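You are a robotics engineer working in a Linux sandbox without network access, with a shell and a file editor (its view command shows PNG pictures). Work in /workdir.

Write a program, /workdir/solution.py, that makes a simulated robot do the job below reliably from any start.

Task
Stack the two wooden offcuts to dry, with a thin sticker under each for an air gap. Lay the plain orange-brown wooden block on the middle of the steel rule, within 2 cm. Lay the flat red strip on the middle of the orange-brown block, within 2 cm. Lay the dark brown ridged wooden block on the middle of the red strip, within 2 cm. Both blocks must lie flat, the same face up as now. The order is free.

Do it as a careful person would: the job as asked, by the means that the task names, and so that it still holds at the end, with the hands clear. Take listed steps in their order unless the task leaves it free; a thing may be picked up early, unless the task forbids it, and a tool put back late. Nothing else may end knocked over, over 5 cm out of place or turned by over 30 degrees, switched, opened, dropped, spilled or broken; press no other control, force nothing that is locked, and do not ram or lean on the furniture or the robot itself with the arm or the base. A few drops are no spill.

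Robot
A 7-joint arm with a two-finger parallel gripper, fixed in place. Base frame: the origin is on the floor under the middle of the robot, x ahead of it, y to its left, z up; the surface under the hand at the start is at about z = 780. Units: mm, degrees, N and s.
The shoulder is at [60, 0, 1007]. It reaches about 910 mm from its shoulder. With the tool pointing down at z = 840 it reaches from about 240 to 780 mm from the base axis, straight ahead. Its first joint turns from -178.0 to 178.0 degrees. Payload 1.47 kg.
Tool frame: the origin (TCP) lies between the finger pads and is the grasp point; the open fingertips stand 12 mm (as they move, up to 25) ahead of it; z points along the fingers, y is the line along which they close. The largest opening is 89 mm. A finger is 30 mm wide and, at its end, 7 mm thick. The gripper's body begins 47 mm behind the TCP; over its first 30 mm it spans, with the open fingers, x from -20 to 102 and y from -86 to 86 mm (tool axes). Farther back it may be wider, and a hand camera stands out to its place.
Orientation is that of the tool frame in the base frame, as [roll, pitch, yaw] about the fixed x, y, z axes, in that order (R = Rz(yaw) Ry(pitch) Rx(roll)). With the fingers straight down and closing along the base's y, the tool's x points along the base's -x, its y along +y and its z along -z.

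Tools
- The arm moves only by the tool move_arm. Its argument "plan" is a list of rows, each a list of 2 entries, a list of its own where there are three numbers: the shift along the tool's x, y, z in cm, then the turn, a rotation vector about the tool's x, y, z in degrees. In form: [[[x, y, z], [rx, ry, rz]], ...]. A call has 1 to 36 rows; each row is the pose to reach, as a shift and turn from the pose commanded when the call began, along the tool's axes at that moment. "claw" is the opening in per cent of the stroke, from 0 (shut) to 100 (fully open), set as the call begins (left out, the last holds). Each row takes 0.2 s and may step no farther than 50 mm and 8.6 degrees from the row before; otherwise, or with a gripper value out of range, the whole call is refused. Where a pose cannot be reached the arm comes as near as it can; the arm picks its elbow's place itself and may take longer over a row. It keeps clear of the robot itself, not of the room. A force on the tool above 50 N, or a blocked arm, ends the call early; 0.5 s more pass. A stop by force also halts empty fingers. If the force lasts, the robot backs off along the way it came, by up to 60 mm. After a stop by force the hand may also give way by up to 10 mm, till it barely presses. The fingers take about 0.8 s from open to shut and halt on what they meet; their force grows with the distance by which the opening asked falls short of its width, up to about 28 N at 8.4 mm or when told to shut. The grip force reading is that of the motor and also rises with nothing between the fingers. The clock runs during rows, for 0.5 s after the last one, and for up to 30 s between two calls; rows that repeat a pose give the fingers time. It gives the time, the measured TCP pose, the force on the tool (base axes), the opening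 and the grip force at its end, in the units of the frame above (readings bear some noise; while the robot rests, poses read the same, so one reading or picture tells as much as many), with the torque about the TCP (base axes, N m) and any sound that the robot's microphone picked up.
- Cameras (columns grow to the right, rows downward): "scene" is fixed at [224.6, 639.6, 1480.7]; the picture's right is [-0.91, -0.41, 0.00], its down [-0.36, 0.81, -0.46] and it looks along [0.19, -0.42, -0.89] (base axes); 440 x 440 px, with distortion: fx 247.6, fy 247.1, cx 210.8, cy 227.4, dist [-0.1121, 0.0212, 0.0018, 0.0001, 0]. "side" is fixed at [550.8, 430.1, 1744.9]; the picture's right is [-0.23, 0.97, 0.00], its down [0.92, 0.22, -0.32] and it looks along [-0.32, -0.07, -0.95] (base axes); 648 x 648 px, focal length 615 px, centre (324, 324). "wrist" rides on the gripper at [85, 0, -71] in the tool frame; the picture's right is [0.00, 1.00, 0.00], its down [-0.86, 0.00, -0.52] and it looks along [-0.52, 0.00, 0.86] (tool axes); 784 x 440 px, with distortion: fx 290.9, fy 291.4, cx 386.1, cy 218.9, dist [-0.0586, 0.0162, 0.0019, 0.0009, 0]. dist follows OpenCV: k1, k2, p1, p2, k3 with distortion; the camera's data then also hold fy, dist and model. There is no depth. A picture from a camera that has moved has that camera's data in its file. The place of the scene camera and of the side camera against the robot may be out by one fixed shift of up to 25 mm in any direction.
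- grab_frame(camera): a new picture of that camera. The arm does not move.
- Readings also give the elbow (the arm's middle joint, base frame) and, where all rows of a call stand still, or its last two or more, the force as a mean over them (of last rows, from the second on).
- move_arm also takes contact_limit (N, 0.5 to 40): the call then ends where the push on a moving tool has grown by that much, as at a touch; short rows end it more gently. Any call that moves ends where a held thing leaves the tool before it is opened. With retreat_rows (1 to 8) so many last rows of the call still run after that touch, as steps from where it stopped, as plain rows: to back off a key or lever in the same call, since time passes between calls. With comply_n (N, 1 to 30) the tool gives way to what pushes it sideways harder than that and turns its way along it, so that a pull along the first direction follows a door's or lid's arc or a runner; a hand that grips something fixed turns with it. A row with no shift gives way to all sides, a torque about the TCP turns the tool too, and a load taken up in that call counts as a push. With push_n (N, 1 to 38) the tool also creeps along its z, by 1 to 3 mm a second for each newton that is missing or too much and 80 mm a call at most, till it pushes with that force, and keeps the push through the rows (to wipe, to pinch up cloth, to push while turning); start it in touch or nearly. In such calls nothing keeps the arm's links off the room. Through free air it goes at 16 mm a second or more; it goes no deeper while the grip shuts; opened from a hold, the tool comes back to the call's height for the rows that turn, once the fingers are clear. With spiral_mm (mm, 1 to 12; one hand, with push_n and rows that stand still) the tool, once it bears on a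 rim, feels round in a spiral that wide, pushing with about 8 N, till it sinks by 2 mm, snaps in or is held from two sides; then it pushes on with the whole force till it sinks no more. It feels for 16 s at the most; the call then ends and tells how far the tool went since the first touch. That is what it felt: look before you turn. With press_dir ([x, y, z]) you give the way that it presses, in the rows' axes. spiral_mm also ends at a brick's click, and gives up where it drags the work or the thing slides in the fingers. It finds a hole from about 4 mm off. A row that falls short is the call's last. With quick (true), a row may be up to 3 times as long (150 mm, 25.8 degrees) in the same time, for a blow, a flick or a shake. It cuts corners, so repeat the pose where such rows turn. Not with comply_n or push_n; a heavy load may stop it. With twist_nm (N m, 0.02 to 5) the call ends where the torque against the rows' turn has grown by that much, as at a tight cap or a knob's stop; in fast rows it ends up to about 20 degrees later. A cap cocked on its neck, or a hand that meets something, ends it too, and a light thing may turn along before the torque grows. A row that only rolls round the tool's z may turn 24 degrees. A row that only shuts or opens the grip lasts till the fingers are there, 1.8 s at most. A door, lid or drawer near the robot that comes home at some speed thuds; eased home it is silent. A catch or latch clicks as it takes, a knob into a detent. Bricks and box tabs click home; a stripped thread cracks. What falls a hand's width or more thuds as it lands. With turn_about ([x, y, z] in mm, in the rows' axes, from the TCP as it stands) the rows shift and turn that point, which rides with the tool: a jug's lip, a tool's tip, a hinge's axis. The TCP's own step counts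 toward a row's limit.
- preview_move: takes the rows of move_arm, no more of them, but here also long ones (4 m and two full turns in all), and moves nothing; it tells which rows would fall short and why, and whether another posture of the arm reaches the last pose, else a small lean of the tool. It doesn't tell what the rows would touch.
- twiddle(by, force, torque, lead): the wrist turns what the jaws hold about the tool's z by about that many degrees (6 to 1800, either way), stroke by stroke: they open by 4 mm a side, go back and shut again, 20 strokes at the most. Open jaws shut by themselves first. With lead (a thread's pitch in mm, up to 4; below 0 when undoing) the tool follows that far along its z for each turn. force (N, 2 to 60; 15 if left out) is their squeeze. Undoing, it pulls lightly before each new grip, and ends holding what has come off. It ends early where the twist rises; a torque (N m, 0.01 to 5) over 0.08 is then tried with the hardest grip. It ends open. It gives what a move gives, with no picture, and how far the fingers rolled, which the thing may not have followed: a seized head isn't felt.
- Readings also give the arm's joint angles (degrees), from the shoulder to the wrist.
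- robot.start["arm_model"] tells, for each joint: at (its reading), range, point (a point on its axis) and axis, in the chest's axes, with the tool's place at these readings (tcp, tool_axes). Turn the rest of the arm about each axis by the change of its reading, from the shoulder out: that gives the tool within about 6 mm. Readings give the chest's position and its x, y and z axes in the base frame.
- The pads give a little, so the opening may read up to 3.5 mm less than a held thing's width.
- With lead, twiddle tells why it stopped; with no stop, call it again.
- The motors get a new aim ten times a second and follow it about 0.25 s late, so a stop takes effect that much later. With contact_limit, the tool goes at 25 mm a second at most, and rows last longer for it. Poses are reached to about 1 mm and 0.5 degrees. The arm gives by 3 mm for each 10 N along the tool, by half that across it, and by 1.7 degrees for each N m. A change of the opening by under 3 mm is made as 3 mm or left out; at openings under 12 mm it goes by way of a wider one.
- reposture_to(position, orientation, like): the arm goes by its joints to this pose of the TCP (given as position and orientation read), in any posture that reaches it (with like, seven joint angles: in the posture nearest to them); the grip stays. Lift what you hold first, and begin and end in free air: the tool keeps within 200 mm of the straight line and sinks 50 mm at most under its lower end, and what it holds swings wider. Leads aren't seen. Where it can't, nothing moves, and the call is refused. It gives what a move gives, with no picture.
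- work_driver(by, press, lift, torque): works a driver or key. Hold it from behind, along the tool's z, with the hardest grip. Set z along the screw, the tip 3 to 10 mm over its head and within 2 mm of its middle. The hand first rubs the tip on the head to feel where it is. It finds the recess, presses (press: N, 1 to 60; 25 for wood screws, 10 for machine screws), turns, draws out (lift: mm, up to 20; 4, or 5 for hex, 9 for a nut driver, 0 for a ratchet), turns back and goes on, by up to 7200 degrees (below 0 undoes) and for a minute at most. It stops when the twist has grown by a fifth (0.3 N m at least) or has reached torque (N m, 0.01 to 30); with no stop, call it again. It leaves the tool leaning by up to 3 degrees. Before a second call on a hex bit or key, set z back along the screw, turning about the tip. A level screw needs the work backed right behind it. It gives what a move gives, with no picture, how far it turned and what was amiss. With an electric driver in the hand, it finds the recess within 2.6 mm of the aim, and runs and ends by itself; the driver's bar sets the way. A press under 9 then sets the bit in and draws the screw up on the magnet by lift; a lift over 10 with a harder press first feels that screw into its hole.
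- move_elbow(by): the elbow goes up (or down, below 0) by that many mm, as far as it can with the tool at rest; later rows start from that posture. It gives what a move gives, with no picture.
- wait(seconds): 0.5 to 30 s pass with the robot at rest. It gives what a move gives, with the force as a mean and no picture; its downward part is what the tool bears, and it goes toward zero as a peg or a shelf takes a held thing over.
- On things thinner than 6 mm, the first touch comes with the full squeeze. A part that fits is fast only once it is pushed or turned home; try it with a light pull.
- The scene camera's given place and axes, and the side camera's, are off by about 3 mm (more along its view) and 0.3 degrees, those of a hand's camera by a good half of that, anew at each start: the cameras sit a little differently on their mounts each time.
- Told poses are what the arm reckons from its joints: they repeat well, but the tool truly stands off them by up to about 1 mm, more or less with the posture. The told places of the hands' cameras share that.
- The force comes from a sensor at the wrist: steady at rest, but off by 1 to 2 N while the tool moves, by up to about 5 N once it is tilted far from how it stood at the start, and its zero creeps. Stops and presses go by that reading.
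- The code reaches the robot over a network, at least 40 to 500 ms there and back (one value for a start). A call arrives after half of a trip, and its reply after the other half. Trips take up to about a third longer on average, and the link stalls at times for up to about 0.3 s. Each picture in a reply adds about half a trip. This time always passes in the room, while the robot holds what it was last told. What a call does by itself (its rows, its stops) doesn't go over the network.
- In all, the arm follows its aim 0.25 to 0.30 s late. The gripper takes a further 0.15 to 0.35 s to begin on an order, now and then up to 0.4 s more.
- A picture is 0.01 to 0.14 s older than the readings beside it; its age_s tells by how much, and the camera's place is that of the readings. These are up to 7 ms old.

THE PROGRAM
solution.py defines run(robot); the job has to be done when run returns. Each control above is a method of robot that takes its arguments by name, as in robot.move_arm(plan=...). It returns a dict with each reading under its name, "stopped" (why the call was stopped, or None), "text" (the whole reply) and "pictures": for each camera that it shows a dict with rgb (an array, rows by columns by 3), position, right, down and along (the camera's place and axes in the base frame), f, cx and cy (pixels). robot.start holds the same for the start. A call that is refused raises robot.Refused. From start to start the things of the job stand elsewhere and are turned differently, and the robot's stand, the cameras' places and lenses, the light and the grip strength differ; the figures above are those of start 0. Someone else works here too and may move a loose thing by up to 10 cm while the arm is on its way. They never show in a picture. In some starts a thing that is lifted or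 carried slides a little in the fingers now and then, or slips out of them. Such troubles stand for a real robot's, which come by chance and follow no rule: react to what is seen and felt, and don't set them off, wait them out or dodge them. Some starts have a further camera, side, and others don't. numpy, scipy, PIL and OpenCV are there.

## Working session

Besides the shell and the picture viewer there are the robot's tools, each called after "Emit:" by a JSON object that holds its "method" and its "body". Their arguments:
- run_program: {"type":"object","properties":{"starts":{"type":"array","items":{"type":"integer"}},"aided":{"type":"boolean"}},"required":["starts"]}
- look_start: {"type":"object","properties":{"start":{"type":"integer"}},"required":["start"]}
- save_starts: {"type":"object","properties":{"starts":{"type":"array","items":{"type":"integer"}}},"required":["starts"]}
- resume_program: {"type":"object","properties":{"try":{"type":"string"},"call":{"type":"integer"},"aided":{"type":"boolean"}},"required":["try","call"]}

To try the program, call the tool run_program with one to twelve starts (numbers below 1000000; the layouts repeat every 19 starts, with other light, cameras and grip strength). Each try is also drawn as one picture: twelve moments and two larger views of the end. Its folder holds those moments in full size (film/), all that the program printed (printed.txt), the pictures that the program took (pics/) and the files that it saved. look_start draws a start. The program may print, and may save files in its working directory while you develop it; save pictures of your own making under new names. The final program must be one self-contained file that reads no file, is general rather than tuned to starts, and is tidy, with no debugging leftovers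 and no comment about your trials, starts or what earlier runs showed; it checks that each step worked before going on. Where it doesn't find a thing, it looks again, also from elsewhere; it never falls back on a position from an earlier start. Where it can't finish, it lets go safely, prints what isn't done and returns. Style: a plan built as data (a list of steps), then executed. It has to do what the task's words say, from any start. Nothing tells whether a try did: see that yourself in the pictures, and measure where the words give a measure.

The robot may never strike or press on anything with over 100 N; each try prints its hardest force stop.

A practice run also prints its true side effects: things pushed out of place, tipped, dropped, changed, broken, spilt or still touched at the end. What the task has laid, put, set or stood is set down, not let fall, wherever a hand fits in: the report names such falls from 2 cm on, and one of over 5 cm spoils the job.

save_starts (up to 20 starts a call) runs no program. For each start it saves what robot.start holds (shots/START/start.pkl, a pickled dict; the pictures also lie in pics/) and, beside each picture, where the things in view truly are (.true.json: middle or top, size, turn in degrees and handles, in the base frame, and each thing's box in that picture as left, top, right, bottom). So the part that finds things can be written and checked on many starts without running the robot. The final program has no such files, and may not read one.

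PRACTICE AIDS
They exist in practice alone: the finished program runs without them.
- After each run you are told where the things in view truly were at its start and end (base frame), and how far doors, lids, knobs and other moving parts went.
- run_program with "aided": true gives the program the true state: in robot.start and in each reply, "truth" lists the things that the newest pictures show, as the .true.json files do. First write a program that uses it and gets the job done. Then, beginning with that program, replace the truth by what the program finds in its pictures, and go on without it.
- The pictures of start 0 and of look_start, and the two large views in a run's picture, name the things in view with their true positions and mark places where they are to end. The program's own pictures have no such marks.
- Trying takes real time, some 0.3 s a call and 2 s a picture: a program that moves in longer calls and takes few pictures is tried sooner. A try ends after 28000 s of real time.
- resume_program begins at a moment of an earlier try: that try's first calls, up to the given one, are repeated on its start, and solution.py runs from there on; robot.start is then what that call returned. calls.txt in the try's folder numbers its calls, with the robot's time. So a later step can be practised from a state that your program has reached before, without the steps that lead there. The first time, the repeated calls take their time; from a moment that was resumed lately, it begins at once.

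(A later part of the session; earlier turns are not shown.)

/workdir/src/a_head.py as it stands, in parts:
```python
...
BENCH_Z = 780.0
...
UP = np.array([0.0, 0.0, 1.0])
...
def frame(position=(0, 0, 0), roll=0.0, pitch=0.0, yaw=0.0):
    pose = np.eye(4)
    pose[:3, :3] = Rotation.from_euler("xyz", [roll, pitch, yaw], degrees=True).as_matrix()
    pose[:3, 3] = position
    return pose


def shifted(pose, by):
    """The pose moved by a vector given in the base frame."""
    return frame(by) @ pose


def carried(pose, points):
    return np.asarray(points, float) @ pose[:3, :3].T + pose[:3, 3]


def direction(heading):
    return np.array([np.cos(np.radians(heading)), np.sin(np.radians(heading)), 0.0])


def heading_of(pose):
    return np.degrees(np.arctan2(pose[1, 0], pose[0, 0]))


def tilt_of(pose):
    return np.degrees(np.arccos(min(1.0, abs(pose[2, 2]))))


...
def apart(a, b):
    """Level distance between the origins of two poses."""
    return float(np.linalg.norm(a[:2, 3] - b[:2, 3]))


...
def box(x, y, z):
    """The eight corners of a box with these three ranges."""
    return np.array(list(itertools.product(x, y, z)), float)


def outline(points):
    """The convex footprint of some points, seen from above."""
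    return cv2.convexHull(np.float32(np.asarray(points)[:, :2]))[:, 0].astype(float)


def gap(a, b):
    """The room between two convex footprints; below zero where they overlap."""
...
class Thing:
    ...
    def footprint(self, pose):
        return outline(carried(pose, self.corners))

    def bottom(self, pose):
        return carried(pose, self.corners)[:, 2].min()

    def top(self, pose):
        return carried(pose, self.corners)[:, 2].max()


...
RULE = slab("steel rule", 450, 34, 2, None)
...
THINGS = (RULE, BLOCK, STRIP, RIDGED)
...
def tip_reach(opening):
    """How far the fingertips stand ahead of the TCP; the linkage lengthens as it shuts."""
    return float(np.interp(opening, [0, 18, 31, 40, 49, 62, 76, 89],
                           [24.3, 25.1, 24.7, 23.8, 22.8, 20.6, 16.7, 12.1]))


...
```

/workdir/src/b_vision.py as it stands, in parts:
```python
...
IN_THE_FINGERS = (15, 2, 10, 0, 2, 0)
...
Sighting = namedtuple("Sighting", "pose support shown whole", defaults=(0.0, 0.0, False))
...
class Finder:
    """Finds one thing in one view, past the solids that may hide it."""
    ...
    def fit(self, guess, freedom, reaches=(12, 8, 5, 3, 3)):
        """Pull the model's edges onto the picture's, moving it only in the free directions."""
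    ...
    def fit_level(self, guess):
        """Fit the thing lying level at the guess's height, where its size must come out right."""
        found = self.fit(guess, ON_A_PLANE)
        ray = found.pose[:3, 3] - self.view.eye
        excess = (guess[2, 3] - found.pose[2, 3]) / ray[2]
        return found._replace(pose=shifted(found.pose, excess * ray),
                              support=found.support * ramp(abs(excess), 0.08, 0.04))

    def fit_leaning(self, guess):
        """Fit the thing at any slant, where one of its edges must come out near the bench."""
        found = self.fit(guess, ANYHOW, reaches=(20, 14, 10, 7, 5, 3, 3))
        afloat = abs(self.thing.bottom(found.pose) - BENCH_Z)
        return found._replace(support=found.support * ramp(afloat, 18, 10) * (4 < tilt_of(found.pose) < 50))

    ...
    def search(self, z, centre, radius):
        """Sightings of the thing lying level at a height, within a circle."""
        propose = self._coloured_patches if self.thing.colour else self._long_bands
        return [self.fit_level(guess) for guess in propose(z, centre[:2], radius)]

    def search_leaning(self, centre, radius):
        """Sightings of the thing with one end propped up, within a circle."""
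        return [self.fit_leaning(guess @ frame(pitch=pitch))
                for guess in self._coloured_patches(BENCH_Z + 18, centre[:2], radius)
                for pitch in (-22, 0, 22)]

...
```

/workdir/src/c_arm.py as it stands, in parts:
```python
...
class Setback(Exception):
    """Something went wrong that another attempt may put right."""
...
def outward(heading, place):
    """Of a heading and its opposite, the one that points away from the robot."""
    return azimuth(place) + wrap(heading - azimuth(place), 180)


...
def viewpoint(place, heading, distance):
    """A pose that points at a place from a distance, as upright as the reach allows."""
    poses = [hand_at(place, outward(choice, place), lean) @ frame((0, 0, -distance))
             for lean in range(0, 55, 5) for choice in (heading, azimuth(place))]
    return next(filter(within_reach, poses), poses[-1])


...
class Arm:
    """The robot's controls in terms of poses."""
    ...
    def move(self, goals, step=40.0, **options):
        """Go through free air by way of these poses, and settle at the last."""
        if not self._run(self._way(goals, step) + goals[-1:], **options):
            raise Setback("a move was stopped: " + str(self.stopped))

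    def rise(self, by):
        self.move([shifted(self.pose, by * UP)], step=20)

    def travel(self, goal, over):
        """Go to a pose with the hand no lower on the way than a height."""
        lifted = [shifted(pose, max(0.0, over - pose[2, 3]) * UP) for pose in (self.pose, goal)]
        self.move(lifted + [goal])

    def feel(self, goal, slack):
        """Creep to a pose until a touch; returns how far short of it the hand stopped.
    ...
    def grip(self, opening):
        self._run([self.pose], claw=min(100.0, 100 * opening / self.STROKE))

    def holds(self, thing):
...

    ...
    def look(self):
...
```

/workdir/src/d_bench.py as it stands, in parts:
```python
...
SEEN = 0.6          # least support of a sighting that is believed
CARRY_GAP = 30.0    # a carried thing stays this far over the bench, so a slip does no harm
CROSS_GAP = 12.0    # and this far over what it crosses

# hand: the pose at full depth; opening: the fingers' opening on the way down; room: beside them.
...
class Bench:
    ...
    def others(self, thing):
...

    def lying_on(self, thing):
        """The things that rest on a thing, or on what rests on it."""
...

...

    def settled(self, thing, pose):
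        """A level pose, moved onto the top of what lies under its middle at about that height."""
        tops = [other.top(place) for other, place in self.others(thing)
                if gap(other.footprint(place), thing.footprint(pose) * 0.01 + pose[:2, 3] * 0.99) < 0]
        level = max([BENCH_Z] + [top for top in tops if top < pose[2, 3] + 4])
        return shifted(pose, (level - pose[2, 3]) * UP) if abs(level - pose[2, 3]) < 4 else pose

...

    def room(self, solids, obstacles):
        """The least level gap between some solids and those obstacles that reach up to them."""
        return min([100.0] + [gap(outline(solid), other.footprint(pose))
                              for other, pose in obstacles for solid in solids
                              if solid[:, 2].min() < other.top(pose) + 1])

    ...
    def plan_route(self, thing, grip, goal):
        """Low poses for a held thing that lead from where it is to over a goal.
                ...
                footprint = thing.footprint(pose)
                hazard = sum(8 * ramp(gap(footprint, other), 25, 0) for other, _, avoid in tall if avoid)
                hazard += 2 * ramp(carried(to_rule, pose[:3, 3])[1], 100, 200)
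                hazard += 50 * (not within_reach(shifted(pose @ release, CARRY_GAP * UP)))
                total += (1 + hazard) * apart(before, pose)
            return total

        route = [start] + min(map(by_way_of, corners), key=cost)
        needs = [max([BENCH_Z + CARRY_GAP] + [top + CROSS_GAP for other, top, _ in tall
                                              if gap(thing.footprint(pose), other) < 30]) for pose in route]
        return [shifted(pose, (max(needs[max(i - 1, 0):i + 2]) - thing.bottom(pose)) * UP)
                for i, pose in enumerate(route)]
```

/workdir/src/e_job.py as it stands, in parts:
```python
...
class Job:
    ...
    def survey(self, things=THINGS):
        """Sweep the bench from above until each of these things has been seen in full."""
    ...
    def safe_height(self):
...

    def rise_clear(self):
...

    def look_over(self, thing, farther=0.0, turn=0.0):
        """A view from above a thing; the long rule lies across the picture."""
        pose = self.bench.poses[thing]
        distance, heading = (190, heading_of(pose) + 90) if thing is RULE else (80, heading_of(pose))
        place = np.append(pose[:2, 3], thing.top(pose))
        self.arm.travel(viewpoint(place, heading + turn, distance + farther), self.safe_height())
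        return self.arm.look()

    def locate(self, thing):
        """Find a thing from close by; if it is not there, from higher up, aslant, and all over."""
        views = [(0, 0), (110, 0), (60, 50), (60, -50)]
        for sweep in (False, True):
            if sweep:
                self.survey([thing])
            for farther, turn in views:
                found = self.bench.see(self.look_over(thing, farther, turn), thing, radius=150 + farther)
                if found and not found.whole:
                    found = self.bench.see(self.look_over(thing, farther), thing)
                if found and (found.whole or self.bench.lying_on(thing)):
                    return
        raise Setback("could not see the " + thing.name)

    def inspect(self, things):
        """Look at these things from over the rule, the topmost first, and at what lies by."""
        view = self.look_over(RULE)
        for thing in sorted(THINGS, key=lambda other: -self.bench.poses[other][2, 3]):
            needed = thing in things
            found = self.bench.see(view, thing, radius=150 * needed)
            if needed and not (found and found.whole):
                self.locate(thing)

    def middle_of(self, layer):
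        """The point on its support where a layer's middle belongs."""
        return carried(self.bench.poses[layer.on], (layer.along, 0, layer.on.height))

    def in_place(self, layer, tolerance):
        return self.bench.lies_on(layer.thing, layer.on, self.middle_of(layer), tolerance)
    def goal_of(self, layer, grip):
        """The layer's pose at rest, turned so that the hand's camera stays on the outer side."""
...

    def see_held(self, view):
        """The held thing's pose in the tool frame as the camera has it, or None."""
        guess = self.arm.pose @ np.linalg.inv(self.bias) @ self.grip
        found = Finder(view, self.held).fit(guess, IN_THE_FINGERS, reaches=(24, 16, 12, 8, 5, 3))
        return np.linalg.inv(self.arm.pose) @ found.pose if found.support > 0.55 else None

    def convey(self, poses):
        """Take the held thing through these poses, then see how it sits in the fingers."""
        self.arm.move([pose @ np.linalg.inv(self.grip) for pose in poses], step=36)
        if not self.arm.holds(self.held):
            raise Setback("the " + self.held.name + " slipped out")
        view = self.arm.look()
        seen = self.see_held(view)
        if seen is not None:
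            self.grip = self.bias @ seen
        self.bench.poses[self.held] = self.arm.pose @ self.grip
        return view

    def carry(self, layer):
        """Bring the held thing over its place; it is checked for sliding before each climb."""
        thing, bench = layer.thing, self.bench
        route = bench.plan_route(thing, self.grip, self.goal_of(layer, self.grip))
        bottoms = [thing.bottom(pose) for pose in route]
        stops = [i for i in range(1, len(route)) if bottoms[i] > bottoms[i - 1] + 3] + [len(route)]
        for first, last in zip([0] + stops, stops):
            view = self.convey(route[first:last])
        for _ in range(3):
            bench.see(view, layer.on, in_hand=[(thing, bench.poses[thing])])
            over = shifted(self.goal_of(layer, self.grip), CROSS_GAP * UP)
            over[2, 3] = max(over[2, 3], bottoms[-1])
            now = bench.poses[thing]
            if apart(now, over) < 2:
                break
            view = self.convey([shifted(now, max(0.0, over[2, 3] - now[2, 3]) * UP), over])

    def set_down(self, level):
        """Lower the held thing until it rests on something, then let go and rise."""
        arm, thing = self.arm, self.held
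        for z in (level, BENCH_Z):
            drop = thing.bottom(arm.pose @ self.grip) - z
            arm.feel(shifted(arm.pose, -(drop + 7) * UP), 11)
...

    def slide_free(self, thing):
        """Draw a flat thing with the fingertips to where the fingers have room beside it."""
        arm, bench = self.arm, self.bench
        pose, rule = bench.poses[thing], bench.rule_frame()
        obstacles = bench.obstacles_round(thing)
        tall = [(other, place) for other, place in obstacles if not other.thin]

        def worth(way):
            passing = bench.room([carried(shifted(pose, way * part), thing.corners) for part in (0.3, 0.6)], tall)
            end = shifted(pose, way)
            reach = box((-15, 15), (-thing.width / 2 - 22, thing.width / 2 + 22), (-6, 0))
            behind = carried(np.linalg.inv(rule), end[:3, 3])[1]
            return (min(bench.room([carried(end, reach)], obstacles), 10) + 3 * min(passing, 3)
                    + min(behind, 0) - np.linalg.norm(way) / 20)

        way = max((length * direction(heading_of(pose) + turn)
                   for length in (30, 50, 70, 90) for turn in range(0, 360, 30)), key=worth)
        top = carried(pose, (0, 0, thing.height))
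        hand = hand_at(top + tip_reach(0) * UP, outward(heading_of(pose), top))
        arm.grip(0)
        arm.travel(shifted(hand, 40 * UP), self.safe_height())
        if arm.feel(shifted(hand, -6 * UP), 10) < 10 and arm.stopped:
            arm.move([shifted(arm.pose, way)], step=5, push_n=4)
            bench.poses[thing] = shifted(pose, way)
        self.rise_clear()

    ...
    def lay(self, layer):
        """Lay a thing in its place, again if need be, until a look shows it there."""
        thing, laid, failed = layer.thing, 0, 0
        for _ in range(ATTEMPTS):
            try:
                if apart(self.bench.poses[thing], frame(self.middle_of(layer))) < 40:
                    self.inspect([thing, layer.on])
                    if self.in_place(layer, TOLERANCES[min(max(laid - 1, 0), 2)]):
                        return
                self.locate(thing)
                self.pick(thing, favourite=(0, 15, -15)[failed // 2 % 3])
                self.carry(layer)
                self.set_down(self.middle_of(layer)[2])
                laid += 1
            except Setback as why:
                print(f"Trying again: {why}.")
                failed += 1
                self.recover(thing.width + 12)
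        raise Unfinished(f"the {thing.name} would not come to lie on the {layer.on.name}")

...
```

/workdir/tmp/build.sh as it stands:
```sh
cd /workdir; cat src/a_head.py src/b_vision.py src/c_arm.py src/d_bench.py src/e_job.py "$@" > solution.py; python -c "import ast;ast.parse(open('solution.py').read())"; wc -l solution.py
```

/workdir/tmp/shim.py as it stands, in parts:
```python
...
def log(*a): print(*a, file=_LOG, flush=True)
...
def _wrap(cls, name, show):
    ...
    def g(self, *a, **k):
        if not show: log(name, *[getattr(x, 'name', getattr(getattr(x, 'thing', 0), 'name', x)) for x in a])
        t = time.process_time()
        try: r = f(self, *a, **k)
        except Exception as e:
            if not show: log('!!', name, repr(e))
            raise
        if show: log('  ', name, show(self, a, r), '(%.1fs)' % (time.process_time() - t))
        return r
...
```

Emit:
{"method": "run_program", "body": {"starts": [0,4], "aided": true}}

```text
start 0: the program ran to its end; ended at 187 s after 111 calls; force stops 0; side effects: none; picture: runs/007_start0/film.png
truly, at the start (base frame, mm): wooden block middle [91.0, 605.0, 797.0], turned 45.0 degrees; steel rule middle [323.0, 413.0, 781.0], turned -49.0 degrees; insulation strip middle [636.0, 247.0, 781.0], turned 45.0 degrees; tag stand middle [558.0, 281.0, 795.0], turned 45.0 degrees
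truly, at the end (base frame, mm): wooden block middle [325.0, 410.0, 799.0], turned -50.0 degrees; steel rule middle [324.0, 413.0, 781.0], turned -50.0 degrees; insulation strip middle [325.0, 410.0, 818.0], turned 40.0 degrees; tag stand middle [323.0, 413.0, 834.0], turned 130.0 degrees; marker pen middle [301.0, 601.0, 785.0], turned 42.0 degrees; charger lead middle [536.0, 614.0, 785.0]; black cable cutting middle [694.0, 503.0, 788.0], turned 38.0 degrees; black cable cutting middle [701.0, 479.0, 788.0], turned 38.0 degrees; black cable cutting middle [708.0, 456.0, 788.0], turned 38.0 degrees; bent wire middle [656.0, 655.0, 795.0], turned 45.0 degrees; black cable cutting middle [716.0, 433.0, 788.0], turned 38.0 degrees
truly, parts that move: hand micrometer thimble turns from 0 (shut) to 360 (open) degrees: -0 at the start, -0 to -0 on the way, -0 at the end
Trying again: a move was stopped: stopped in row 7: the held thing left the tool; the commanded pose is now the measured one.
The stack is built.

start 4: the program ran to its end; ended at 249 s after 150 calls; force stops 0; side effects: none; picture: runs/007_start4/film.png
truly, at the start (base frame, mm): wooden block middle [93.0, 564.0, 797.0], turned 45.0 degrees; steel rule middle [448.0, 288.0, 781.0], turned -49.0 degrees; insulation strip middle [662.0, 335.0, 781.0], turned 45.0 degrees; tag stand middle [532.0, 336.0, 795.0], turned 45.0 degrees
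truly, at the end (base frame, mm): wooden block middle [441.0, 295.0, 799.0], turned -50.0 degrees; steel rule middle [448.0, 288.0, 781.0], turned -49.0 degrees; insulation strip middle [441.0, 295.0, 818.0], turned 40.0 degrees; tag stand middle [440.0, 297.0, 834.0], turned 130.0 degrees; black cable cutting middle [680.0, 469.0, 788.0], turned 38.0 degrees; black cable cutting middle [673.0, 491.0, 788.0], turned 38.0 degrees; black cable cutting middle [666.0, 515.0, 788.0], turned 38.0 degrees; black cable cutting middle [659.0, 538.0, 788.0], turned 38.0 degrees; charger lead middle [501.0, 649.0, 785.0]; marker pen middle [266.0, 637.0, 785.0], turned 42.0 degrees
truly, parts that move: hand micrometer thimble turns from 0 (shut) to 360 (open) degrees: -0 at the start, -0 to -0 on the way, -0 at the end
The stack is built.
```

```bash
cd /workdir && cut -c1-190 runs/007_start4/log.txt | grep -v -E "snap" | head -150
```

```text
survey
      truth wooden block [93.0, 564.0, 797.0] 45.0 0
      truth steel rule [448.0, 288.0, 781.0] -49.0 0
      truth insulation strip [662.0, 335.0, 781.0] 45.0 0
      truth tag stand [532.0, 336.0, 795.0] 45.0 0
    3.5 repo 0 {} [489.9, 190.5, 1099.8] [180, -25, 24] w 88.7 Fz 0.5  
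    10.0 repo 0 {} [266.4, 422.5, 1100.3] [180, -25, 64] w 88.7 Fz 0.0  
inspect [<<run_path>.Thing object at 0x7f1cd12152b0>]
    13.5 move 10 {} [446.4, 288.6, 969.9] [-180, 0, 40] w 88.7 Fz 0.1  
   see steel rule [447.8, 288.8, 780.0] h130.6 t0.0 sup 1.00 sh 1.00 True (0.0s)
   see orange-brown block [86.7, 569.0, 780.0] h134.4 t0.0 sup 0.82 sh 0.33 False (0.0s)
   see red strip NONE (0.0s)
   see dark ridged block [532.6, 337.3, 780.0] h44.8 t0.0 sup 0.95 sh 0.63 False (0.0s)
set_aside dark ridged block
lay dark ridged block
locate dark ridged block
    16.1 move 7 {} [532.6, 337.0, 890.6] [-180, 0, 44] w 88.7 Fz 0.1  
   see dark ridged block [531.1, 336.5, 780.0] h45.1 t0.0 sup 0.77 sh 1.00 True (1.3s)
pick dark ridged block
   choose_grasp [531.1, 336.5, 804.9] h45.1 t0.0 open 76 room 100.0 (0.0s)
    19.2 move 1 {'claw': 85.4} [532.6, 336.9, 890.8] [-180, 0, 44] w 76.0 Fz 0.0  
    20.7 move 4 {} [531.0, 336.8, 850.6] [-180, 0, 45] w 76.0 Fz 0.1  
   see dark ridged block [530.8, 336.2, 780.0] h45.0 t0.0 sup 0.85 sh 1.00 True (0.1s)
    22.2 move 2 {} [531.0, 336.8, 850.6] [180, 0, 46] w 76.0 Fz -0.1  
    26.4 move 18 {'contact_limit': 3.0} [530.7, 336.0, 804.2] [-180, 0, 45] w 76.0 Fz 0.1  
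    28.4 move 1 {'claw': 0.0} [530.8, 336.0, 804.5] [-180, 0, 45] w 60.0 Fz 0.2  
   see_held [1.5, -0.3, 21.5] h0.0 t0.6 -> [1.5, -0.3, 21.5] h0.0 t0.6 (0.1s)
carry dark ridged block
   plan_route 18,93,30 -18,70,30 -55,46,30 -92,23,30 -129,0,30 (0.2s)
      truth tag stand [364.0, 387.0, 825.0] 41.0 0
    31.7 move 10 {} [362.6, 386.7, 834.5] [-180, 0, 41] w 60.0 Fz -1.3  
   see_held [1.2, -0.4, 21.5] h0.0 t0.4 -> [-0.1, -0.1, 24.4] h0.0 t0.0 (0.1s)
   see steel rule [444.7, 289.4, 780.0] h130.6 t0.0 sup 1.00 sh 0.43 False (1.6s)
      truth tag stand [361.0, 389.0, 825.0] 40.0 0
    34.8 move 3 {} [360.4, 388.3, 834.4] [-180, 0, 40] w 60.0 Fz -1.5  
   see_held [1.2, -0.6, 21.7] h0.0 t0.3 -> [-0.1, -0.3, 24.7] h0.0 t0.1 (0.1s)
   see steel rule [444.7, 289.9, 780.0] h130.6 t0.0 sup 1.00 sh 0.44 False (1.5s)
set_down 782.0
      truth tag stand [362.0, 389.0, 797.0] 40.0 0
    40.0 move 16 {'contact_limit': 3.0} [361.1, 388.3, 806.0] [-180, 0, 40] w 60.0 Fz -0.1 stopped in row 14: the force on the tool changed b 
let_go
    41.2 move 1 {'claw': 80.9} [361.1, 388.3, 806.0] [-180, 0, 40] w 71.6 Fz 0.0  
    42.7 move 4 {} [360.9, 388.4, 860.2] [-180, 0, 40] w 71.6 Fz -0.3  
    44.2 move 1 {'claw': 100.0} [360.8, 388.3, 860.0] [-180, 0, 40] w 88.4 Fz -0.1  
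inspect [<<run_path>.Thing object at 0x7f1cd1b763f0>, <<run_path>.Thing object at 0x7f1cd12152b0>]
    46.4 move 8 {} [444.6, 289.5, 972.0] [180, 0, 41] w 88.4 Fz -0.1  
   see dark ridged block [360.7, 391.0, 782.0] h40.2 t0.0 sup 0.86 sh 1.00 True (0.1s)
   see steel rule [448.0, 289.1, 780.0] h130.5 t0.0 sup 1.00 sh 0.83 True (0.0s)
   see orange-brown block [86.5, 568.0, 780.0] h135.9 t0.0 sup 0.79 sh 0.32 False (0.0s)
   see red strip NONE (0.0s)
lay orange-brown block
locate orange-brown block
    51.0 move 17 {} [86.2, 568.6, 895.3] [180, 0, 136] w 88.4 Fz -0.1  
   see orange-brown block [92.2, 564.1, 780.0] h134.9 t0.0 sup 0.99 sh 1.00 True (0.0s)
pick orange-brown block
   choose_grasp [92.2, 564.1, 804.9] h134.9 t0.0 open 76.0 room 100.0 (0.0s)
    52.7 move 1 {'claw': 85.4} [86.4, 568.5, 895.5] [180, 0, 136] w 75.7 Fz -0.3  
    54.2 move 4 {} [92.3, 564.3, 850.7] [180, 0, 135] w 75.7 Fz 0.2  
   see orange-brown block [92.4, 563.9, 780.0] h134.8 t0.0 sup 1.00 sh 1.00 True (0.0s)
    55.6 move 2 {} [93.0, 563.7, 851.0] [180, 0, 135] w 75.7 Fz 0.3  
    59.9 move 18 {'contact_limit': 3.0} [92.4, 563.4, 804.2] [-180, 0, 135] w 75.7 Fz -0.1  
    61.9 move 1 {'claw': 0.0} [92.4, 563.5, 804.6] [-180, 0, 135] w 60.0 Fz 0.1  
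   see_held [0.6, 0.1, 22.7] h0.0 t1.0 -> [0.6, 0.1, 22.7] h0.0 t1.0 (0.1s)
carry orange-brown block
   plan_route -439,-92,30 -406,-64,30 -373,-36,30 -339,-8,30 -306,19,30 -273,46,30 -239,74,44 -206,102,44 -173,130,44 -139,158,30 -106,186,30 -80,180,30 -62,140,44 -44,100,44 -26,60,30 -8,20
      truth wooden block [306.0, 528.0, 829.0] 0.0 0
    66.8 move 12 {} [305.8, 527.8, 836.5] [-180, 0, 90] w 60.0 Fz -0.6  
   see_held [0.2, 0.1, 23.5] h0.0 t1.1 -> [-0.1, -0.0, 25.4] h0.0 t0.1 (0.1s)
      truth wooden block [522.0, 448.0, 828.0] -50.0 1
    70.9 move 14 {} [522.2, 447.7, 835.1] [180, 0, 40] w 60.0 Fz -1.3  
   see_held [-0.8, -0.3, 22.5] h0.0 t1.1 -> [-1.1, -0.4, 24.5] h0.0 t0.1 (0.1s)
      truth wooden block [450.0, 289.0, 827.0] -49.0 0
    73.8 move 9 {} [450.4, 289.1, 833.7] [-180, 0, 41] w 60.0 Fz -1.1  
   see_held [-1.0, -0.3, 22.8] h-0.0 t1.2 -> [-1.3, -0.5, 24.7] h-0.0 t0.2 (0.1s)
   see steel rule [533.1, 186.1, 780.0] h130.5 t0.0 sup 0.82 sh 0.41 False (1.5s)
      truth wooden block [534.0, 186.0, 828.0] -49.0 1
    77.4 move 6 {} [534.6, 186.4, 835.7] [180, 0, 40] w 60.0 Fz -1.3  
   see_held [-1.0, -0.5, 22.9] h-0.0 t1.1 -> [-1.3, -0.6, 24.8] h-0.0 t0.2 (0.1s)
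   see steel rule [447.9, 286.1, 780.0] h130.5 t0.0 sup 1.00 sh 0.41 False (1.6s)
      truth wooden block [449.0, 286.0, 827.0] -50.0 0
    81.2 move 6 {} [449.1, 286.8, 834.5] [-180, 0, 40] w 60.0 Fz -1.2  
   see_held [-1.1, 0.0, 22.6] h-0.0 t1.1 -> [-1.4, -0.1, 24.5] h-0.0 t0.1 (0.1s)
   see steel rule [534.7, 184.7, 780.0] h130.5 t0.0 sup 0.88 sh 0.41 False (1.7s)
      truth wooden block [536.0, 185.0, 827.0] -50.0 1
    84.9 move 6 {} [535.8, 185.0, 834.4] [180, 0, 40] w 60.0 Fz -1.3  
   see_held [-0.9, -0.8, 22.4] h-0.0 t1.1 -> [-1.2, -0.9, 24.4] h-0.0 t0.1 (0.1s)
set_down 782.0
      truth wooden block [536.0, 185.0, 799.0] -50.0 1
    88.8 move 16 {'contact_limit': 3.0} [536.1, 185.5, 806.5] [180, 0, 40] w 60.0 Fz 0.2 stopped in row 14: the force on the tool changed b 
let_go
    90.1 move 1 {'claw': 80.9} [536.1, 185.5, 806.5] [180, 0, 40] w 72.4 Fz 0.2  
    91.5 move 4 {} [535.5, 185.6, 861.9] [180, 0, 40] w 72.4 Fz -0.1  
    93.0 move 1 {'claw': 100.0} [535.6, 185.4, 862.0] [180, 0, 40] w 88.7 Fz 0.0  
inspect [<<run_path>.Thing object at 0x7f1cd1abf890>, <<run_path>.Thing object at 0x7f1cd12152b0>]
    94.9 move 6 {} [534.3, 185.3, 972.1] [180, 0, 40] w 88.7 Fz 0.1  
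   see orange-brown block [535.5, 185.7, 782.0] h40.4 t0.0 sup 1.00 sh 1.00 True (0.1s)
   see dark ridged block [359.9, 392.1, 780.0] h40.2 t0.0 sup 0.81 sh 1.00 True (0.1s)
   see steel rule [446.5, 290.5, 780.0] h130.6 t0.0 sup 0.66 sh 0.85 True (2.0s)
   see red strip NONE (0.0s)
locate orange-brown block
    99.0 move 5 {} [536.3, 185.3, 896.8] [-180, 0, 40] w 88.7 Fz 0.1  
   see orange-brown block [535.8, 185.4, 782.0] h40.3 t0.0 sup 0.99 sh 1.00 True (0.0s)
pick orange-brown block
   choose_grasp [535.8, 185.4, 806.9] h40.3 t0.0 open 76.0 room 100.0 (0.0s)
    100.7 move 1 {'claw': 85.4} [536.3, 185.4, 896.9] [-180, 0, 40] w 76.0 Fz 0.0  
    102.1 move 4 {} [535.4, 185.5, 853.2] [180, 0, 40] w 76.0 Fz 0.0  
   see orange-brown block [535.2, 185.1, 782.0] h40.4 t0.0 sup 1.00 sh 1.00 True (0.0s)
    103.6 move 2 {} [535.3, 185.5, 853.3] [180, 0, 40] w 76.0 Fz 0.0  
    107.8 move 18 {'contact_limit': 3.0} [535.4, 184.6, 806.3] [-180, 0, 40] w 76.0 Fz 0.1  
    109.8 move 1 {'claw': 0.0} [535.6, 184.7, 806.7] [-180, 0, 40] w 60.0 Fz 0.0  
   see_held [0.3, -0.4, 23.0] h0.0 t1.1 -> [0.3, -0.4, 23.0] h0.0 t1.1 (0.1s)
carry orange-brown block
   plan_route 138,-1,30 103,0,30 69,0,30 34,0,30 0,0,30 (0.2s)
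      truth wooden block [447.0, 292.0, 799.0] -50.0 0
    113.2 move 10 {} [445.9, 290.5, 835.1] [-180, 0, 40] w 60.0 Fz 2.1  
   see_held NONE (0.1s)
   see steel rule [525.7, 195.0, 780.0] h130.5 t0.0 sup 0.94 sh 0.41 False (1.4s)
      truth wooden block [527.0, 198.0, 799.0] -49.0 0
    116.6 move 6 {} [525.5, 197.3, 835.2] [180, 0, 41] w 60.0 Fz 3.5  
   see_held NONE (0.0s)
   see steel rule [448.2, 286.4, 780.0] h130.5 t0.0 sup 1.00 sh 0.44 False (1.5s)
      truth wooden block [452.0, 285.0, 799.0] -49.0 1
    120.3 move 6 {} [450.2, 284.2, 835.5] [180, 0, 41] w 60.0 Fz 4.1  
   see_held NONE (0.1s)
   see steel rule [524.2, 197.0, 780.0] h130.5 t0.0 sup 1.00 sh 0.46 False (1.6s)
      truth wooden block [523.0, 200.0, 799.0] -50.0 0
    124.2 move 6 {} [521.8, 199.4, 835.2] [-180, 0, 40] w 60.0 Fz 7.3  
   see_held NONE (0.1s)
set_down 782.0
    125.7 move 16 {'contact_limit': 3.0} [522.1, 198.3, 835.2] [-180, 0, 40] w 60.0 Fz 1.5 stopped in row 2: the force on the tool changed by 
    126.7 move 16 {'contact_limit': 3.0} [522.6, 197.5, 835.1] [-180, 0, 40] w 60.0 Fz 0.5 stopped in row 2: the force on the tool changed by 
let_go
    128.2 move 1 {'claw': 80.9} [522.6, 197.5, 835.1] [-180, 0, 40] w 72.4 Fz -0.1  
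    129.4 move 3 {} [523.2, 197.6, 861.8] [-180, 0, 40] w 72.4 Fz 0.0  
    130.9 move 1 {'claw': 100.0} [522.6, 196.8, 861.8] [-180, 0, 40] w 88.7 Fz -0.1  
inspect [<<run_path>.Thing object at 0x7f1cd1abf890>, <<run_path>.Thing object at 0x7f1cd12152b0>]
    132.8 move 6 {} [524.6, 197.5, 972.0] [-180, 0, 40] w 88.7 Fz -0.2  
   see orange-brown block [523.6, 199.1, 782.0] h40.4 t0.0 sup 1.00 sh 1.00 True (0.0s)
   see steel rule [447.0, 290.1, 780.0] h130.5 t0.0 sup 0.73 sh 0.86 True (1.4s)
   see red strip NONE (0.0s)
   see dark ridged block [358.5, 392.7, 782.0] h40.3 t0.0 sup 0.81 sh 1.00 True (0.1s)
locate orange-brown block
    136.1 move 5 {} [524.0, 198.9, 897.0] [-180, 0, 40] w 88.7 Fz 0.3  
   see orange-brown block [523.2, 198.8, 782.0] h40.2 t0.0 sup 0.99 sh 1.00 True (0.1s)
pick orange-brown block
   choose_grasp [523.2, 198.8, 806.9] h40.2 t0.0 open 76.0 room 100.0 (0.0s)
    137.8 move 1 {'claw': 85.4} [524.0, 198.9, 897.2] [-180, 0, 40] w 76.0 Fz -0.1  
    139.3 move 4 {} [523.1, 198.5, 852.3] [-180, 0, 40] w 76.0 Fz 0.1  
   see orange-brown block [523.1, 198.5, 782.0] h40.3 t0.0 sup 1.00 sh 1.00 True (0.0s)
    140.7 move 2 {} [523.1, 198.5, 852.5] [180, 0, 40] w 76.0 Fz 0.0  
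```

```bash
cd /workdir && python - <<'EOF'
s=open('src/d_bench.py').read()
a=s.index("    def settled(self"); b=s.index("    def room(self")
s=s[:a]+'''    def level_under(self, thing, pose):
        """The height of what lies under a thing's middle and no higher than its underside."""
        middle = outline(carried(pose, box((-1, 1), (-1, 1), (0,))))
        return max([BENCH_Z] + [other.top(place) for other, place in self.others(thing)
                                if other.top(place) < pose[2, 3] + 4
                                and gap(other.footprint(place), middle) < 0])

    def see(self, view, thing, in_hand=(), radius=150.0):
        """Bring a thing's pose up to date from a view; returns the sighting, or None.

        A sighting of one end alone can confirm the known pose, but cannot replace it.
        """
        known = self.poses[thing]
        hiders = self.lying_on(thing) + list(in_hand)
        finder = Finder(view, thing, [carried(pose, part) for other, pose in hiders for part in other.boxes])

        def best_of(sightings):
            return max((found for found in sightings if found.whole or apart(found.pose, known) < 8),
                       key=merit, default=Sighting(known))

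        best = best_of([finder.fit_leaning(known) if tilt_of(known) > 4 else finder.fit_level(known)])
        if radius and best.support < 0.7:
            levels = {BENCH_Z} | {round(other.top(pose)) for other, pose in self.others(thing)
                                  if thing.colour and other.top(pose) > BENCH_Z + 10
                                  and apart(pose, known) < radius}
            best = best_of([best] + [found for z in levels for found in finder.search(z, known[:3, 3], radius)])
        if radius and thing.colour and best.support < 0.7:
            leaning = best_of(finder.search_leaning(known[:3, 3], radius))
            best = leaning if leaning.support > best.support + 0.1 else best
        if best.support < SEEN or best.shown < 0.25:
            return None
        pose = best.pose
        if not best.whole:
            pose = pose @ frame(carried(np.linalg.inv(pose), known[:3, 3]) * (1, 0, 0))
        sunk = pose[2, 3] - self.level_under(thing, pose)
        self.poses[thing] = shifted(pose, -sunk * UP) if tilt_of(pose) < 4 and sunk < 4 else pose
        return best

'''+s[b:]
s=s.replace('''CARRY_GAP = 30.0    # a carried thing stays this far over the bench, so a slip does no harm
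CROSS_GAP = 12.0    # and this far over what it crosses
''','''CARRY_GAP = 28.0    # a carried thing stays about this low over the bench, so a slip does no harm
CROSS_GAP = 12.0    # and this low over what it crosses
''')
s=s.replace('''        needs = [max([BENCH_Z + CARRY_GAP] + [top + CROSS_GAP for other, top, _ in tall
                                              if gap(thing.footprint(pose), other) < 30]) for pose in route]
''','''        least = BENCH_Z + max(CARRY_GAP, thing.height + 2)
        needs = [max([least] + [top + CROSS_GAP for other, top, _ in tall
                                if gap(thing.footprint(pose), other) < 30]) for pose in route]
''')
open('src/d_bench.py','w').write(s)

s=open('src/e_job.py').read()
a=s.index("    def look_over(self"); b=s.index("    def middle_of(self")
s=s[:a]+'''    def look_over(self, thing, farther=0.0, turn=0.0):
        """A view from above a thing; the long rule lies across the picture."""
        pose = self.bench.poses[thing]
        distance, heading = (190, heading_of(pose) + 90) if thing is RULE else (80, heading_of(pose))
        place = np.append(pose[:2, 3], thing.top(pose))
        place += farther / 4 * direction(outward(heading + turn, place))
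        self.arm.travel(viewpoint(place, heading + turn, distance + farther), self.safe_height())
        return self.arm.look()

    def sees_well(self, view, thing, radius=150.0):
        """Whether a view shows all of a thing that is not under another."""
        found = self.bench.see(view, thing, radius=radius)
        return bool(found and (found.whole or self.bench.lying_on(thing)))

    def locate(self, thing):
        """Find a thing from close by; if it is not there, from higher up, aslant, and all over."""
        for sweep in (False, True):
            if sweep:
                self.survey([thing])
            for farther, turn in ((0, 0), (180, 0), (60, 55), (60, -55)):
                if self.sees_well(self.look_over(thing, farther, turn), thing, 150 + farther):
                    if farther > 100:
                        self.bench.see(self.look_over(thing), thing)
                    return
        raise Setback("could not see the " + thing.name)

    def inspect(self, things):
        """Look at these things from over the rule, the topmost first, and at what lies by."""
        view = self.look_over(RULE)
        for thing in sorted(THINGS, key=lambda other: -self.bench.poses[other][2, 3]):
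            if thing not in things:
                self.bench.see(view, thing, radius=0)
            elif not self.sees_well(view, thing):
                self.locate(thing)

'''+s[b:]
a=s.index("    def see_held(self"); b=s.index("    def slide_free(self")
s=s[:a]+'''    def see_held(self, view):
        """The held thing's pose in the tool frame as the camera has it, or None."""
        finder, guess = Finder(view, self.held), self.arm.pose @ np.linalg.inv(self.bias) @ self.grip
        found = max((finder.fit(shifted(guess, -sag * UP), IN_THE_FINGERS, reaches=(20, 14, 10, 7, 5, 3))
                     for sag in np.arange(0, self.held.height, 10)), key=lambda s: s.support)
        return np.linalg.inv(self.arm.pose) @ found.pose if found.support > 0.55 else None

    def convey(self, poses, support):
        """Take the held thing through these poses, then look at it and at its support."""
        arm, thing = self.arm, self.held
        arm.move([pose @ np.linalg.inv(self.grip) for pose in poses], step=36)
        if not arm.holds(thing):
            raise Setback(f"the {thing.name} slipped out")
        view = arm.look()
        seen = self.see_held(view)
        if seen is not None:
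            self.grip = self.bias @ seen
        pose = self.bench.poses[thing] = arm.pose @ self.grip
        if not thing.thin and self.grip[2, 3] - thing.height > tip_reach(thing.width) - 9:
            raise Setback(f"the {thing.name} slid down to the fingertips")
        if apart(pose, self.bench.poses[support]) < (20 if support is RULE else 130):
            self.bench.see(view, support, in_hand=[(thing, pose)])

    def carry(self, layer):
        """Bring the held thing over its place, with a look after the lift and before each climb."""
        thing, bench = layer.thing, self.bench
        route = bench.plan_route(thing, self.grip, self.goal_of(layer, self.grip))
        bottoms = [thing.bottom(pose) for pose in route]
        stops = [i for i in range(1, len(route)) if i == 1 or bottoms[i] > bottoms[i - 1] + 3]
        for first, last in zip([0] + stops, stops + [len(route)]):
            self.convey(route[first:last], layer.on)
        for _ in range(3):
            now, over = bench.poses[thing], self.goal_of(layer, self.grip)
            if apart(now, over) < 2:
                break
            over[2, 3] = max(over[2, 3] + CROSS_GAP, bottoms[-1])
            self.convey([shifted(now, max(0.0, over[2, 3] - now[2, 3]) * UP), over], layer.on)

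    def set_down(self):
        """Lower the held thing until it rests on something, then let go and rise."""
        arm, thing = self.arm, self.held
        for level in (self.bench.level_under(thing, arm.pose @ self.grip), BENCH_Z):
            drop = thing.bottom(arm.pose @ self.grip) - level
            arm.feel(shifted(arm.pose, -(drop + 7) * UP), 11)
            if not arm.holds(thing):
                raise Setback(f"the {thing.name} slipped out")
            if arm.stopped:
                self.let_go()
                return
        raise Setback(f"nothing was felt under the {thing.name}")

    def let_go(self):
        """Open the fingers round what they held, note where that must lie now, and rise."""
        thing, self.held = self.held, None
        pose = self.arm.pose @ self.grip
        self.bench.poses[thing] = frame((*pose[:2, 3], self.bench.level_under(thing, pose)),
                                        yaw=heading_of(pose))
        if self.arm.holds(thing):
            self.arm.grip(thing.width + 12)
        self.rise_clear()
        self.arm.grip(Arm.STROKE)

    def recover(self, opening):
        """Free the hand after a setback; what it still holds is set down where there is room."""
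        arm, thing = self.arm, self.held
        if thing is None:
            if arm.opening < opening - 8:
                arm.grip(opening)
            self.rise_clear()
            arm.grip(Arm.STROKE)
        elif not arm.holds(thing):
            self.let_go()
        else:
            pose = arm.pose @ self.grip
            tall = [pair for pair in self.bench.others(thing) if pair[0].top(pair[1]) > BENCH_Z + 10]
            crowded = any(gap(thing.footprint(pose), other.footprint(place)) < 5 for other, place in tall)
            if (crowded and pose[2, 3] > self.bench.level_under(thing, pose) + 20) or pose[2, 3] < BENCH_Z - 4:
                arm.travel(shifted(self.origin, CARRY_GAP * UP), arm.pose[2, 3] + CROSS_GAP)
            self.set_down()

'''+s[b:]
s=s.replace("self.set_down(self.middle_of(layer)[2])","self.set_down()")
open('src/e_job.py','w').write(s)
s=open('tmp/shim.py').read()
s=s.replace("for x in a])","for x in (a[0] if a and isinstance(a[0], list) else a)])")
open('tmp/shim.py','w').write(s)
EOF
sh tmp/build.sh tmp/shim.py; cat > tmp/res.py <<'EOF'
"""final errors of aided runs from their logs"""
import sys,glob,re,numpy as np
for d in sorted(glob.glob('runs/%s_*'%sys.argv[1]),key=lambda x:int(x.split('start')[1])):
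    L=open(d+'/log.txt').read(); T={}
    for m in re.finditer(r'truth (.*?) (\[.*?\]) (\S+) (\S+)',L): T[m[1]]=np.array(eval(m[2]))
    o=['steel rule','wooden block','insulation strip','tag stand']
    print(d[5:],[round(float(np.linalg.norm((T[a]-T[b])[:2])),1) for a,b in zip(o,o[1:])] if len(T)==4 else '', 'picks',L.count('\npick '),'locates',L.count('\nlocate '),'surveys',L.count('repo'),'heldNONE',L.count('see_held NONE'),'SHORT',L.count('SHORT'),[x[3:90] for x in L.split('\n') if x.startswith('!!')])
EOF
```

```text
1121 solution.py
```

Emit:
{"method": "run_program", "body": {"starts": [4,11,15,3,1,9], "aided": true}}

```text
start 4: the program ran to its end; ended at 250 s after 159 calls; force stops 0; side effects: none; picture: runs/008_start4/film.png
truly, at the start (base frame, mm): wooden block middle [93.0, 564.0, 797.0], turned 45.0 degrees; steel rule middle [448.0, 288.0, 781.0], turned -49.0 degrees; insulation strip middle [662.0, 335.0, 781.0], turned 45.0 degrees; tag stand middle [532.0, 336.0, 795.0], turned 45.0 degrees
truly, at the end (base frame, mm): wooden block middle [449.0, 289.0, 799.0], turned -50.0 degrees; steel rule middle [448.0, 288.0, 781.0], turned -49.0 degrees; insulation strip middle [451.0, 291.0, 818.0], turned 41.0 degrees; tag stand middle [453.0, 286.0, 834.0], turned -49.0 degrees; black cable cutting middle [680.0, 469.0, 788.0], turned 38.0 degrees; black cable cutting middle [673.0, 491.0, 788.0], turned 38.0 degrees; black cable cutting middle [666.0, 515.0, 788.0], turned 38.0 degrees; black cable cutting middle [659.0, 538.0, 788.0], turned 38.0 degrees; charger lead middle [501.0, 649.0, 785.0]; marker pen middle [266.0, 637.0, 785.0], turned 42.0 degrees
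truly, parts that move: hand micrometer thimble turns from 0 (shut) to 360 (open) degrees: -0 at the start, -0 to -0 on the way, -0 at the end
Trying again: a move was stopped: stopped in row 2: the held thing left the tool; the commanded pose is now the measured one.
Trying again: a move was stopped: stopped in row 3: the held thing left the tool; the commanded pose is now the measured one.
Trying again: a move was stopped: stopped in row 3: the held thing left the tool; the commanded pose is now the measured one.
Trying again: a move was stopped: stopped in row 8: the held thing left the tool; the commanded pose is now the measured one.
Trying again: a move was stopped: stopped in row 7: the held thing left the tool; the commanded pose is now the measured one.
The stack is built.

start 11: the program ran to its end; ended at 263 s after 161 calls; force stops 0; side effects: none; picture: runs/008_start11/film.png
truly, at the start (base frame, mm): wooden block middle [219.0, 621.0, 797.0], turned 45.0 degrees; steel rule middle [354.0, 358.0, 781.0], turned -39.0 degrees; insulation strip middle [525.0, 138.0, 781.0], turned 45.0 degrees; tag stand middle [447.0, 387.0, 795.0], turned 45.0 degrees; marker pen middle [301.0, 601.0, 785.0], turned 42.0 degrees; hand micrometer middle [116.0, 745.0, 788.0], turned 33.0 degrees
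truly, at the end (base frame, mm): wooden block middle [353.0, 359.0, 799.0], turned -39.0 degrees; steel rule middle [354.0, 358.0, 781.0], turned -39.0 degrees; insulation strip middle [352.0, 359.0, 818.0], turned 51.0 degrees; tag stand middle [355.0, 357.0, 834.0], turned -39.0 degrees; marker pen middle [301.0, 601.0, 785.0], turned 42.0 degrees; charger lead middle [536.0, 614.0, 785.0]; black cable cutting middle [708.0, 456.0, 788.0], turned 38.0 degrees; black cable cutting middle [701.0, 479.0, 788.0], turned 38.0 degrees; black cable cutting middle [716.0, 433.0, 788.0], turned 38.0 degrees; black cable cutting middle [694.0, 503.0, 788.0], turned 38.0 degrees; bent wire middle [656.0, 655.0, 795.0], turned 45.0 degrees
truly, parts that move: hand micrometer thimble turns from 0 (shut) to 360 (open) degrees: -0 at the start, -0 to -0 on the way, -0 at the end; register cupboard key turns from 0 (shut) to 90 (open) degrees: -0 at the start, -0 to -0 on the way, -0 at the end; water bath thermostat dial turns from 0 (shut) to 180 (open) degrees: -0 at the start, -0 to -0 on the way, -0 at the end; water bath power switch turns from 0 (shut) to 50 (open) degrees: -0 at the start, -0 to -0 on the way, -0 at the end; register cupboard right door turns from 0 (shut) to 105 (open) degrees: 0 at the start, 0 to 0 on the way, 0 at the end; stationery cupboard left door turns from 0 (shut) to 105 (open) degrees: 0 at the start, 0 to 0 on the way, 0 at the end
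Trying again: the red strip was no longer where it had been.
Trying again: a move was stopped: stopped in row 6: the held thing left the tool; the commanded pose is now the measured one.
The stack is built.

start 15: the program ran to its end; ended at 158 s after 93 calls; force stops 0; side effects: none; picture: runs/008_start15/film.png
truly, at the start (base frame, mm): wooden block middle [144.0, 638.0, 797.0], turned 45.0 degrees; steel rule middle [253.0, 420.0, 781.0], turned -48.0 degrees; insulation strip middle [421.0, 230.0, 781.0], turned 45.0 degrees; tag stand middle [371.0, 413.0, 795.0], turned 45.0 degrees
truly, at the end (base frame, mm): wooden block middle [253.0, 421.0, 799.0], turned -49.0 degrees; steel rule middle [253.0, 420.0, 781.0], turned -48.0 degrees; insulation strip middle [252.0, 421.0, 818.0], turned 42.0 degrees; tag stand middle [249.0, 423.0, 834.0], turned 131.0 degrees; marker pen middle [266.0, 637.0, 785.0], turned 42.0 degrees; charger lead middle [501.0, 649.0, 785.0]; hand micrometer middle [80.0, 780.0, 788.0], turned 33.0 degrees
truly, parts that move: register cupboard right door turns from 0 (shut) to 105 (open) degrees: 0 at the start, 0 to 0 on the way, 0 at the end; stationery cupboard left door turns from 0 (shut) to 105 (open) degrees: 0 at the start, 0 to 0 on the way, 0 at the end; hand micrometer thimble turns from 0 (shut) to 360 (open) degrees: -0 at the start, -0 to -0 on the way, -0 at the end; register cupboard key turns from 0 (shut) to 90 (open) degrees: -0 at the start, -0 to -0 on the way, -0 at the end
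The stack is built.

start 3: the program ran to its end; ended at 150 s after 90 calls; force stops 0; side effects: none; picture: runs/008_start3/film.png
truly, at the start (base frame, mm): wooden block middle [323.0, 506.0, 797.0], turned 45.0 degrees; steel rule middle [346.0, 308.0, 781.0], turned 145.0 degrees; insulation strip middle [681.0, 307.0, 781.0], turned 45.0 degrees; tag stand middle [399.0, 423.0, 795.0], turned 45.0 degrees; marker pen middle [301.0, 601.0, 785.0], turned 42.0 degrees
truly, at the end (base frame, mm): wooden block middle [345.0, 308.0, 799.0], turned -35.0 degrees; steel rule middle [346.0, 308.0, 781.0], turned 145.0 degrees; insulation strip middle [345.0, 307.0, 818.0], turned 55.0 degrees; tag stand middle [346.0, 304.0, 834.0], turned -35.0 degrees; marker pen middle [301.0, 601.0, 785.0], turned 42.0 degrees; charger lead middle [536.0, 614.0, 785.0]; black cable cutting middle [716.0, 433.0, 788.0], turned 38.0 degrees; black cable cutting middle [708.0, 456.0, 788.0], turned 38.0 degrees; black cable cutting middle [701.0, 479.0, 788.0], turned 38.0 degrees; black cable cutting middle [694.0, 503.0, 788.0], turned 38.0 degrees
truly, parts that move: hand micrometer thimble turns from 0 (shut) to 360 (open) degrees: -0 at the start, -0 to -0 on the way, -0 at the end
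Trying again: a move was stopped: stopped in row 10: the held thing left the tool; the commanded pose is now the measured one.
The stack is built.

start 1: the program ran to its end; ended at 136 s after 74 calls; force stops 0; side effects: none; picture: runs/008_start1/film.png
truly, at the start (base frame, mm): wooden block middle [-1.0, 625.0, 797.0], turned 45.0 degrees; steel rule middle [217.0, 448.0, 781.0], turned -49.0 degrees; insulation strip middle [602.0, 115.0, 781.0], turned 45.0 degrees; tag stand middle [420.0, 267.0, 795.0], turned 45.0 degrees; marker pen middle [195.0, 637.0, 785.0], turned 42.0 degrees
truly, at the end (base frame, mm): wooden block middle [216.0, 450.0, 799.0], turned -49.0 degrees; steel rule middle [217.0, 448.0, 781.0], turned -49.0 degrees; insulation strip middle [216.0, 451.0, 818.0], turned 41.0 degrees; tag stand middle [218.0, 453.0, 834.0], turned 130.0 degrees; marker pen middle [195.0, 637.0, 785.0], turned 42.0 degrees; charger lead middle [430.0, 649.0, 785.0]; black cable cutting middle [588.0, 538.0, 788.0], turned 38.0 degrees; black cable cutting middle [595.0, 515.0, 788.0], turned 38.0 degrees; black cable cutting middle [602.0, 491.0, 788.0], turned 38.0 degrees; hand micrometer middle [10.0, 780.0, 788.0], turned 33.0 degrees; bent wire middle [550.0, 690.0, 795.0], turned 45.0 degrees; black cable cutting middle [609.0, 469.0, 788.0], turned 38.0 degrees
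truly, parts that move: hand micrometer thimble turns from 0 (shut) to 360 (open) degrees: -0 at the start, -0 to -0 on the way, -0 at the end
The stack is built.

start 9: the program ran to its end; ended at 171 s after 100 calls; force stops 0; side effects: none; picture: runs/008_start9/film.png
truly, at the start (base frame, mm): wooden block middle [76.0, 542.0, 797.0], turned 45.0 degrees; steel rule middle [333.0, 263.0, 781.0], turned 148.0 degrees; insulation strip middle [547.0, 68.0, 781.0], turned 45.0 degrees; tag stand middle [527.0, 320.0, 795.0], turned 45.0 degrees; marker pen middle [231.0, 601.0, 785.0], turned 42.0 degrees; charger lead middle [465.0, 614.0, 785.0]
truly, at the end (base frame, mm): wooden block middle [333.0, 264.0, 799.0], turned -32.0 degrees; steel rule middle [333.0, 263.0, 781.0], turned 148.0 degrees; insulation strip middle [333.0, 266.0, 818.0], turned 57.0 degrees; tag stand middle [333.0, 267.0, 834.0], turned -32.0 degrees; marker pen middle [231.0, 601.0, 785.0], turned 42.0 degrees; black cable cutting middle [645.0, 433.0, 788.0], turned 38.0 degrees; black cable cutting middle [637.0, 456.0, 788.0], turned 38.0 degrees; black cable cutting middle [630.0, 479.0, 788.0], turned 38.0 degrees; charger lead middle [465.0, 614.0, 785.0]; black cable cutting middle [623.0, 503.0, 788.0], turned 38.0 degrees
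truly, parts that move: hand micrometer thimble turns from 0 (shut) to 360 (open) degrees: -0 at the start, -0 to -0 on the way, -0 at the end
Trying again: the orange-brown block was no longer where it had been.
Trying again: a move was stopped: stopped in row 6: the held thing left the tool; the commanded pose is now the measured one.
The stack is built.
```

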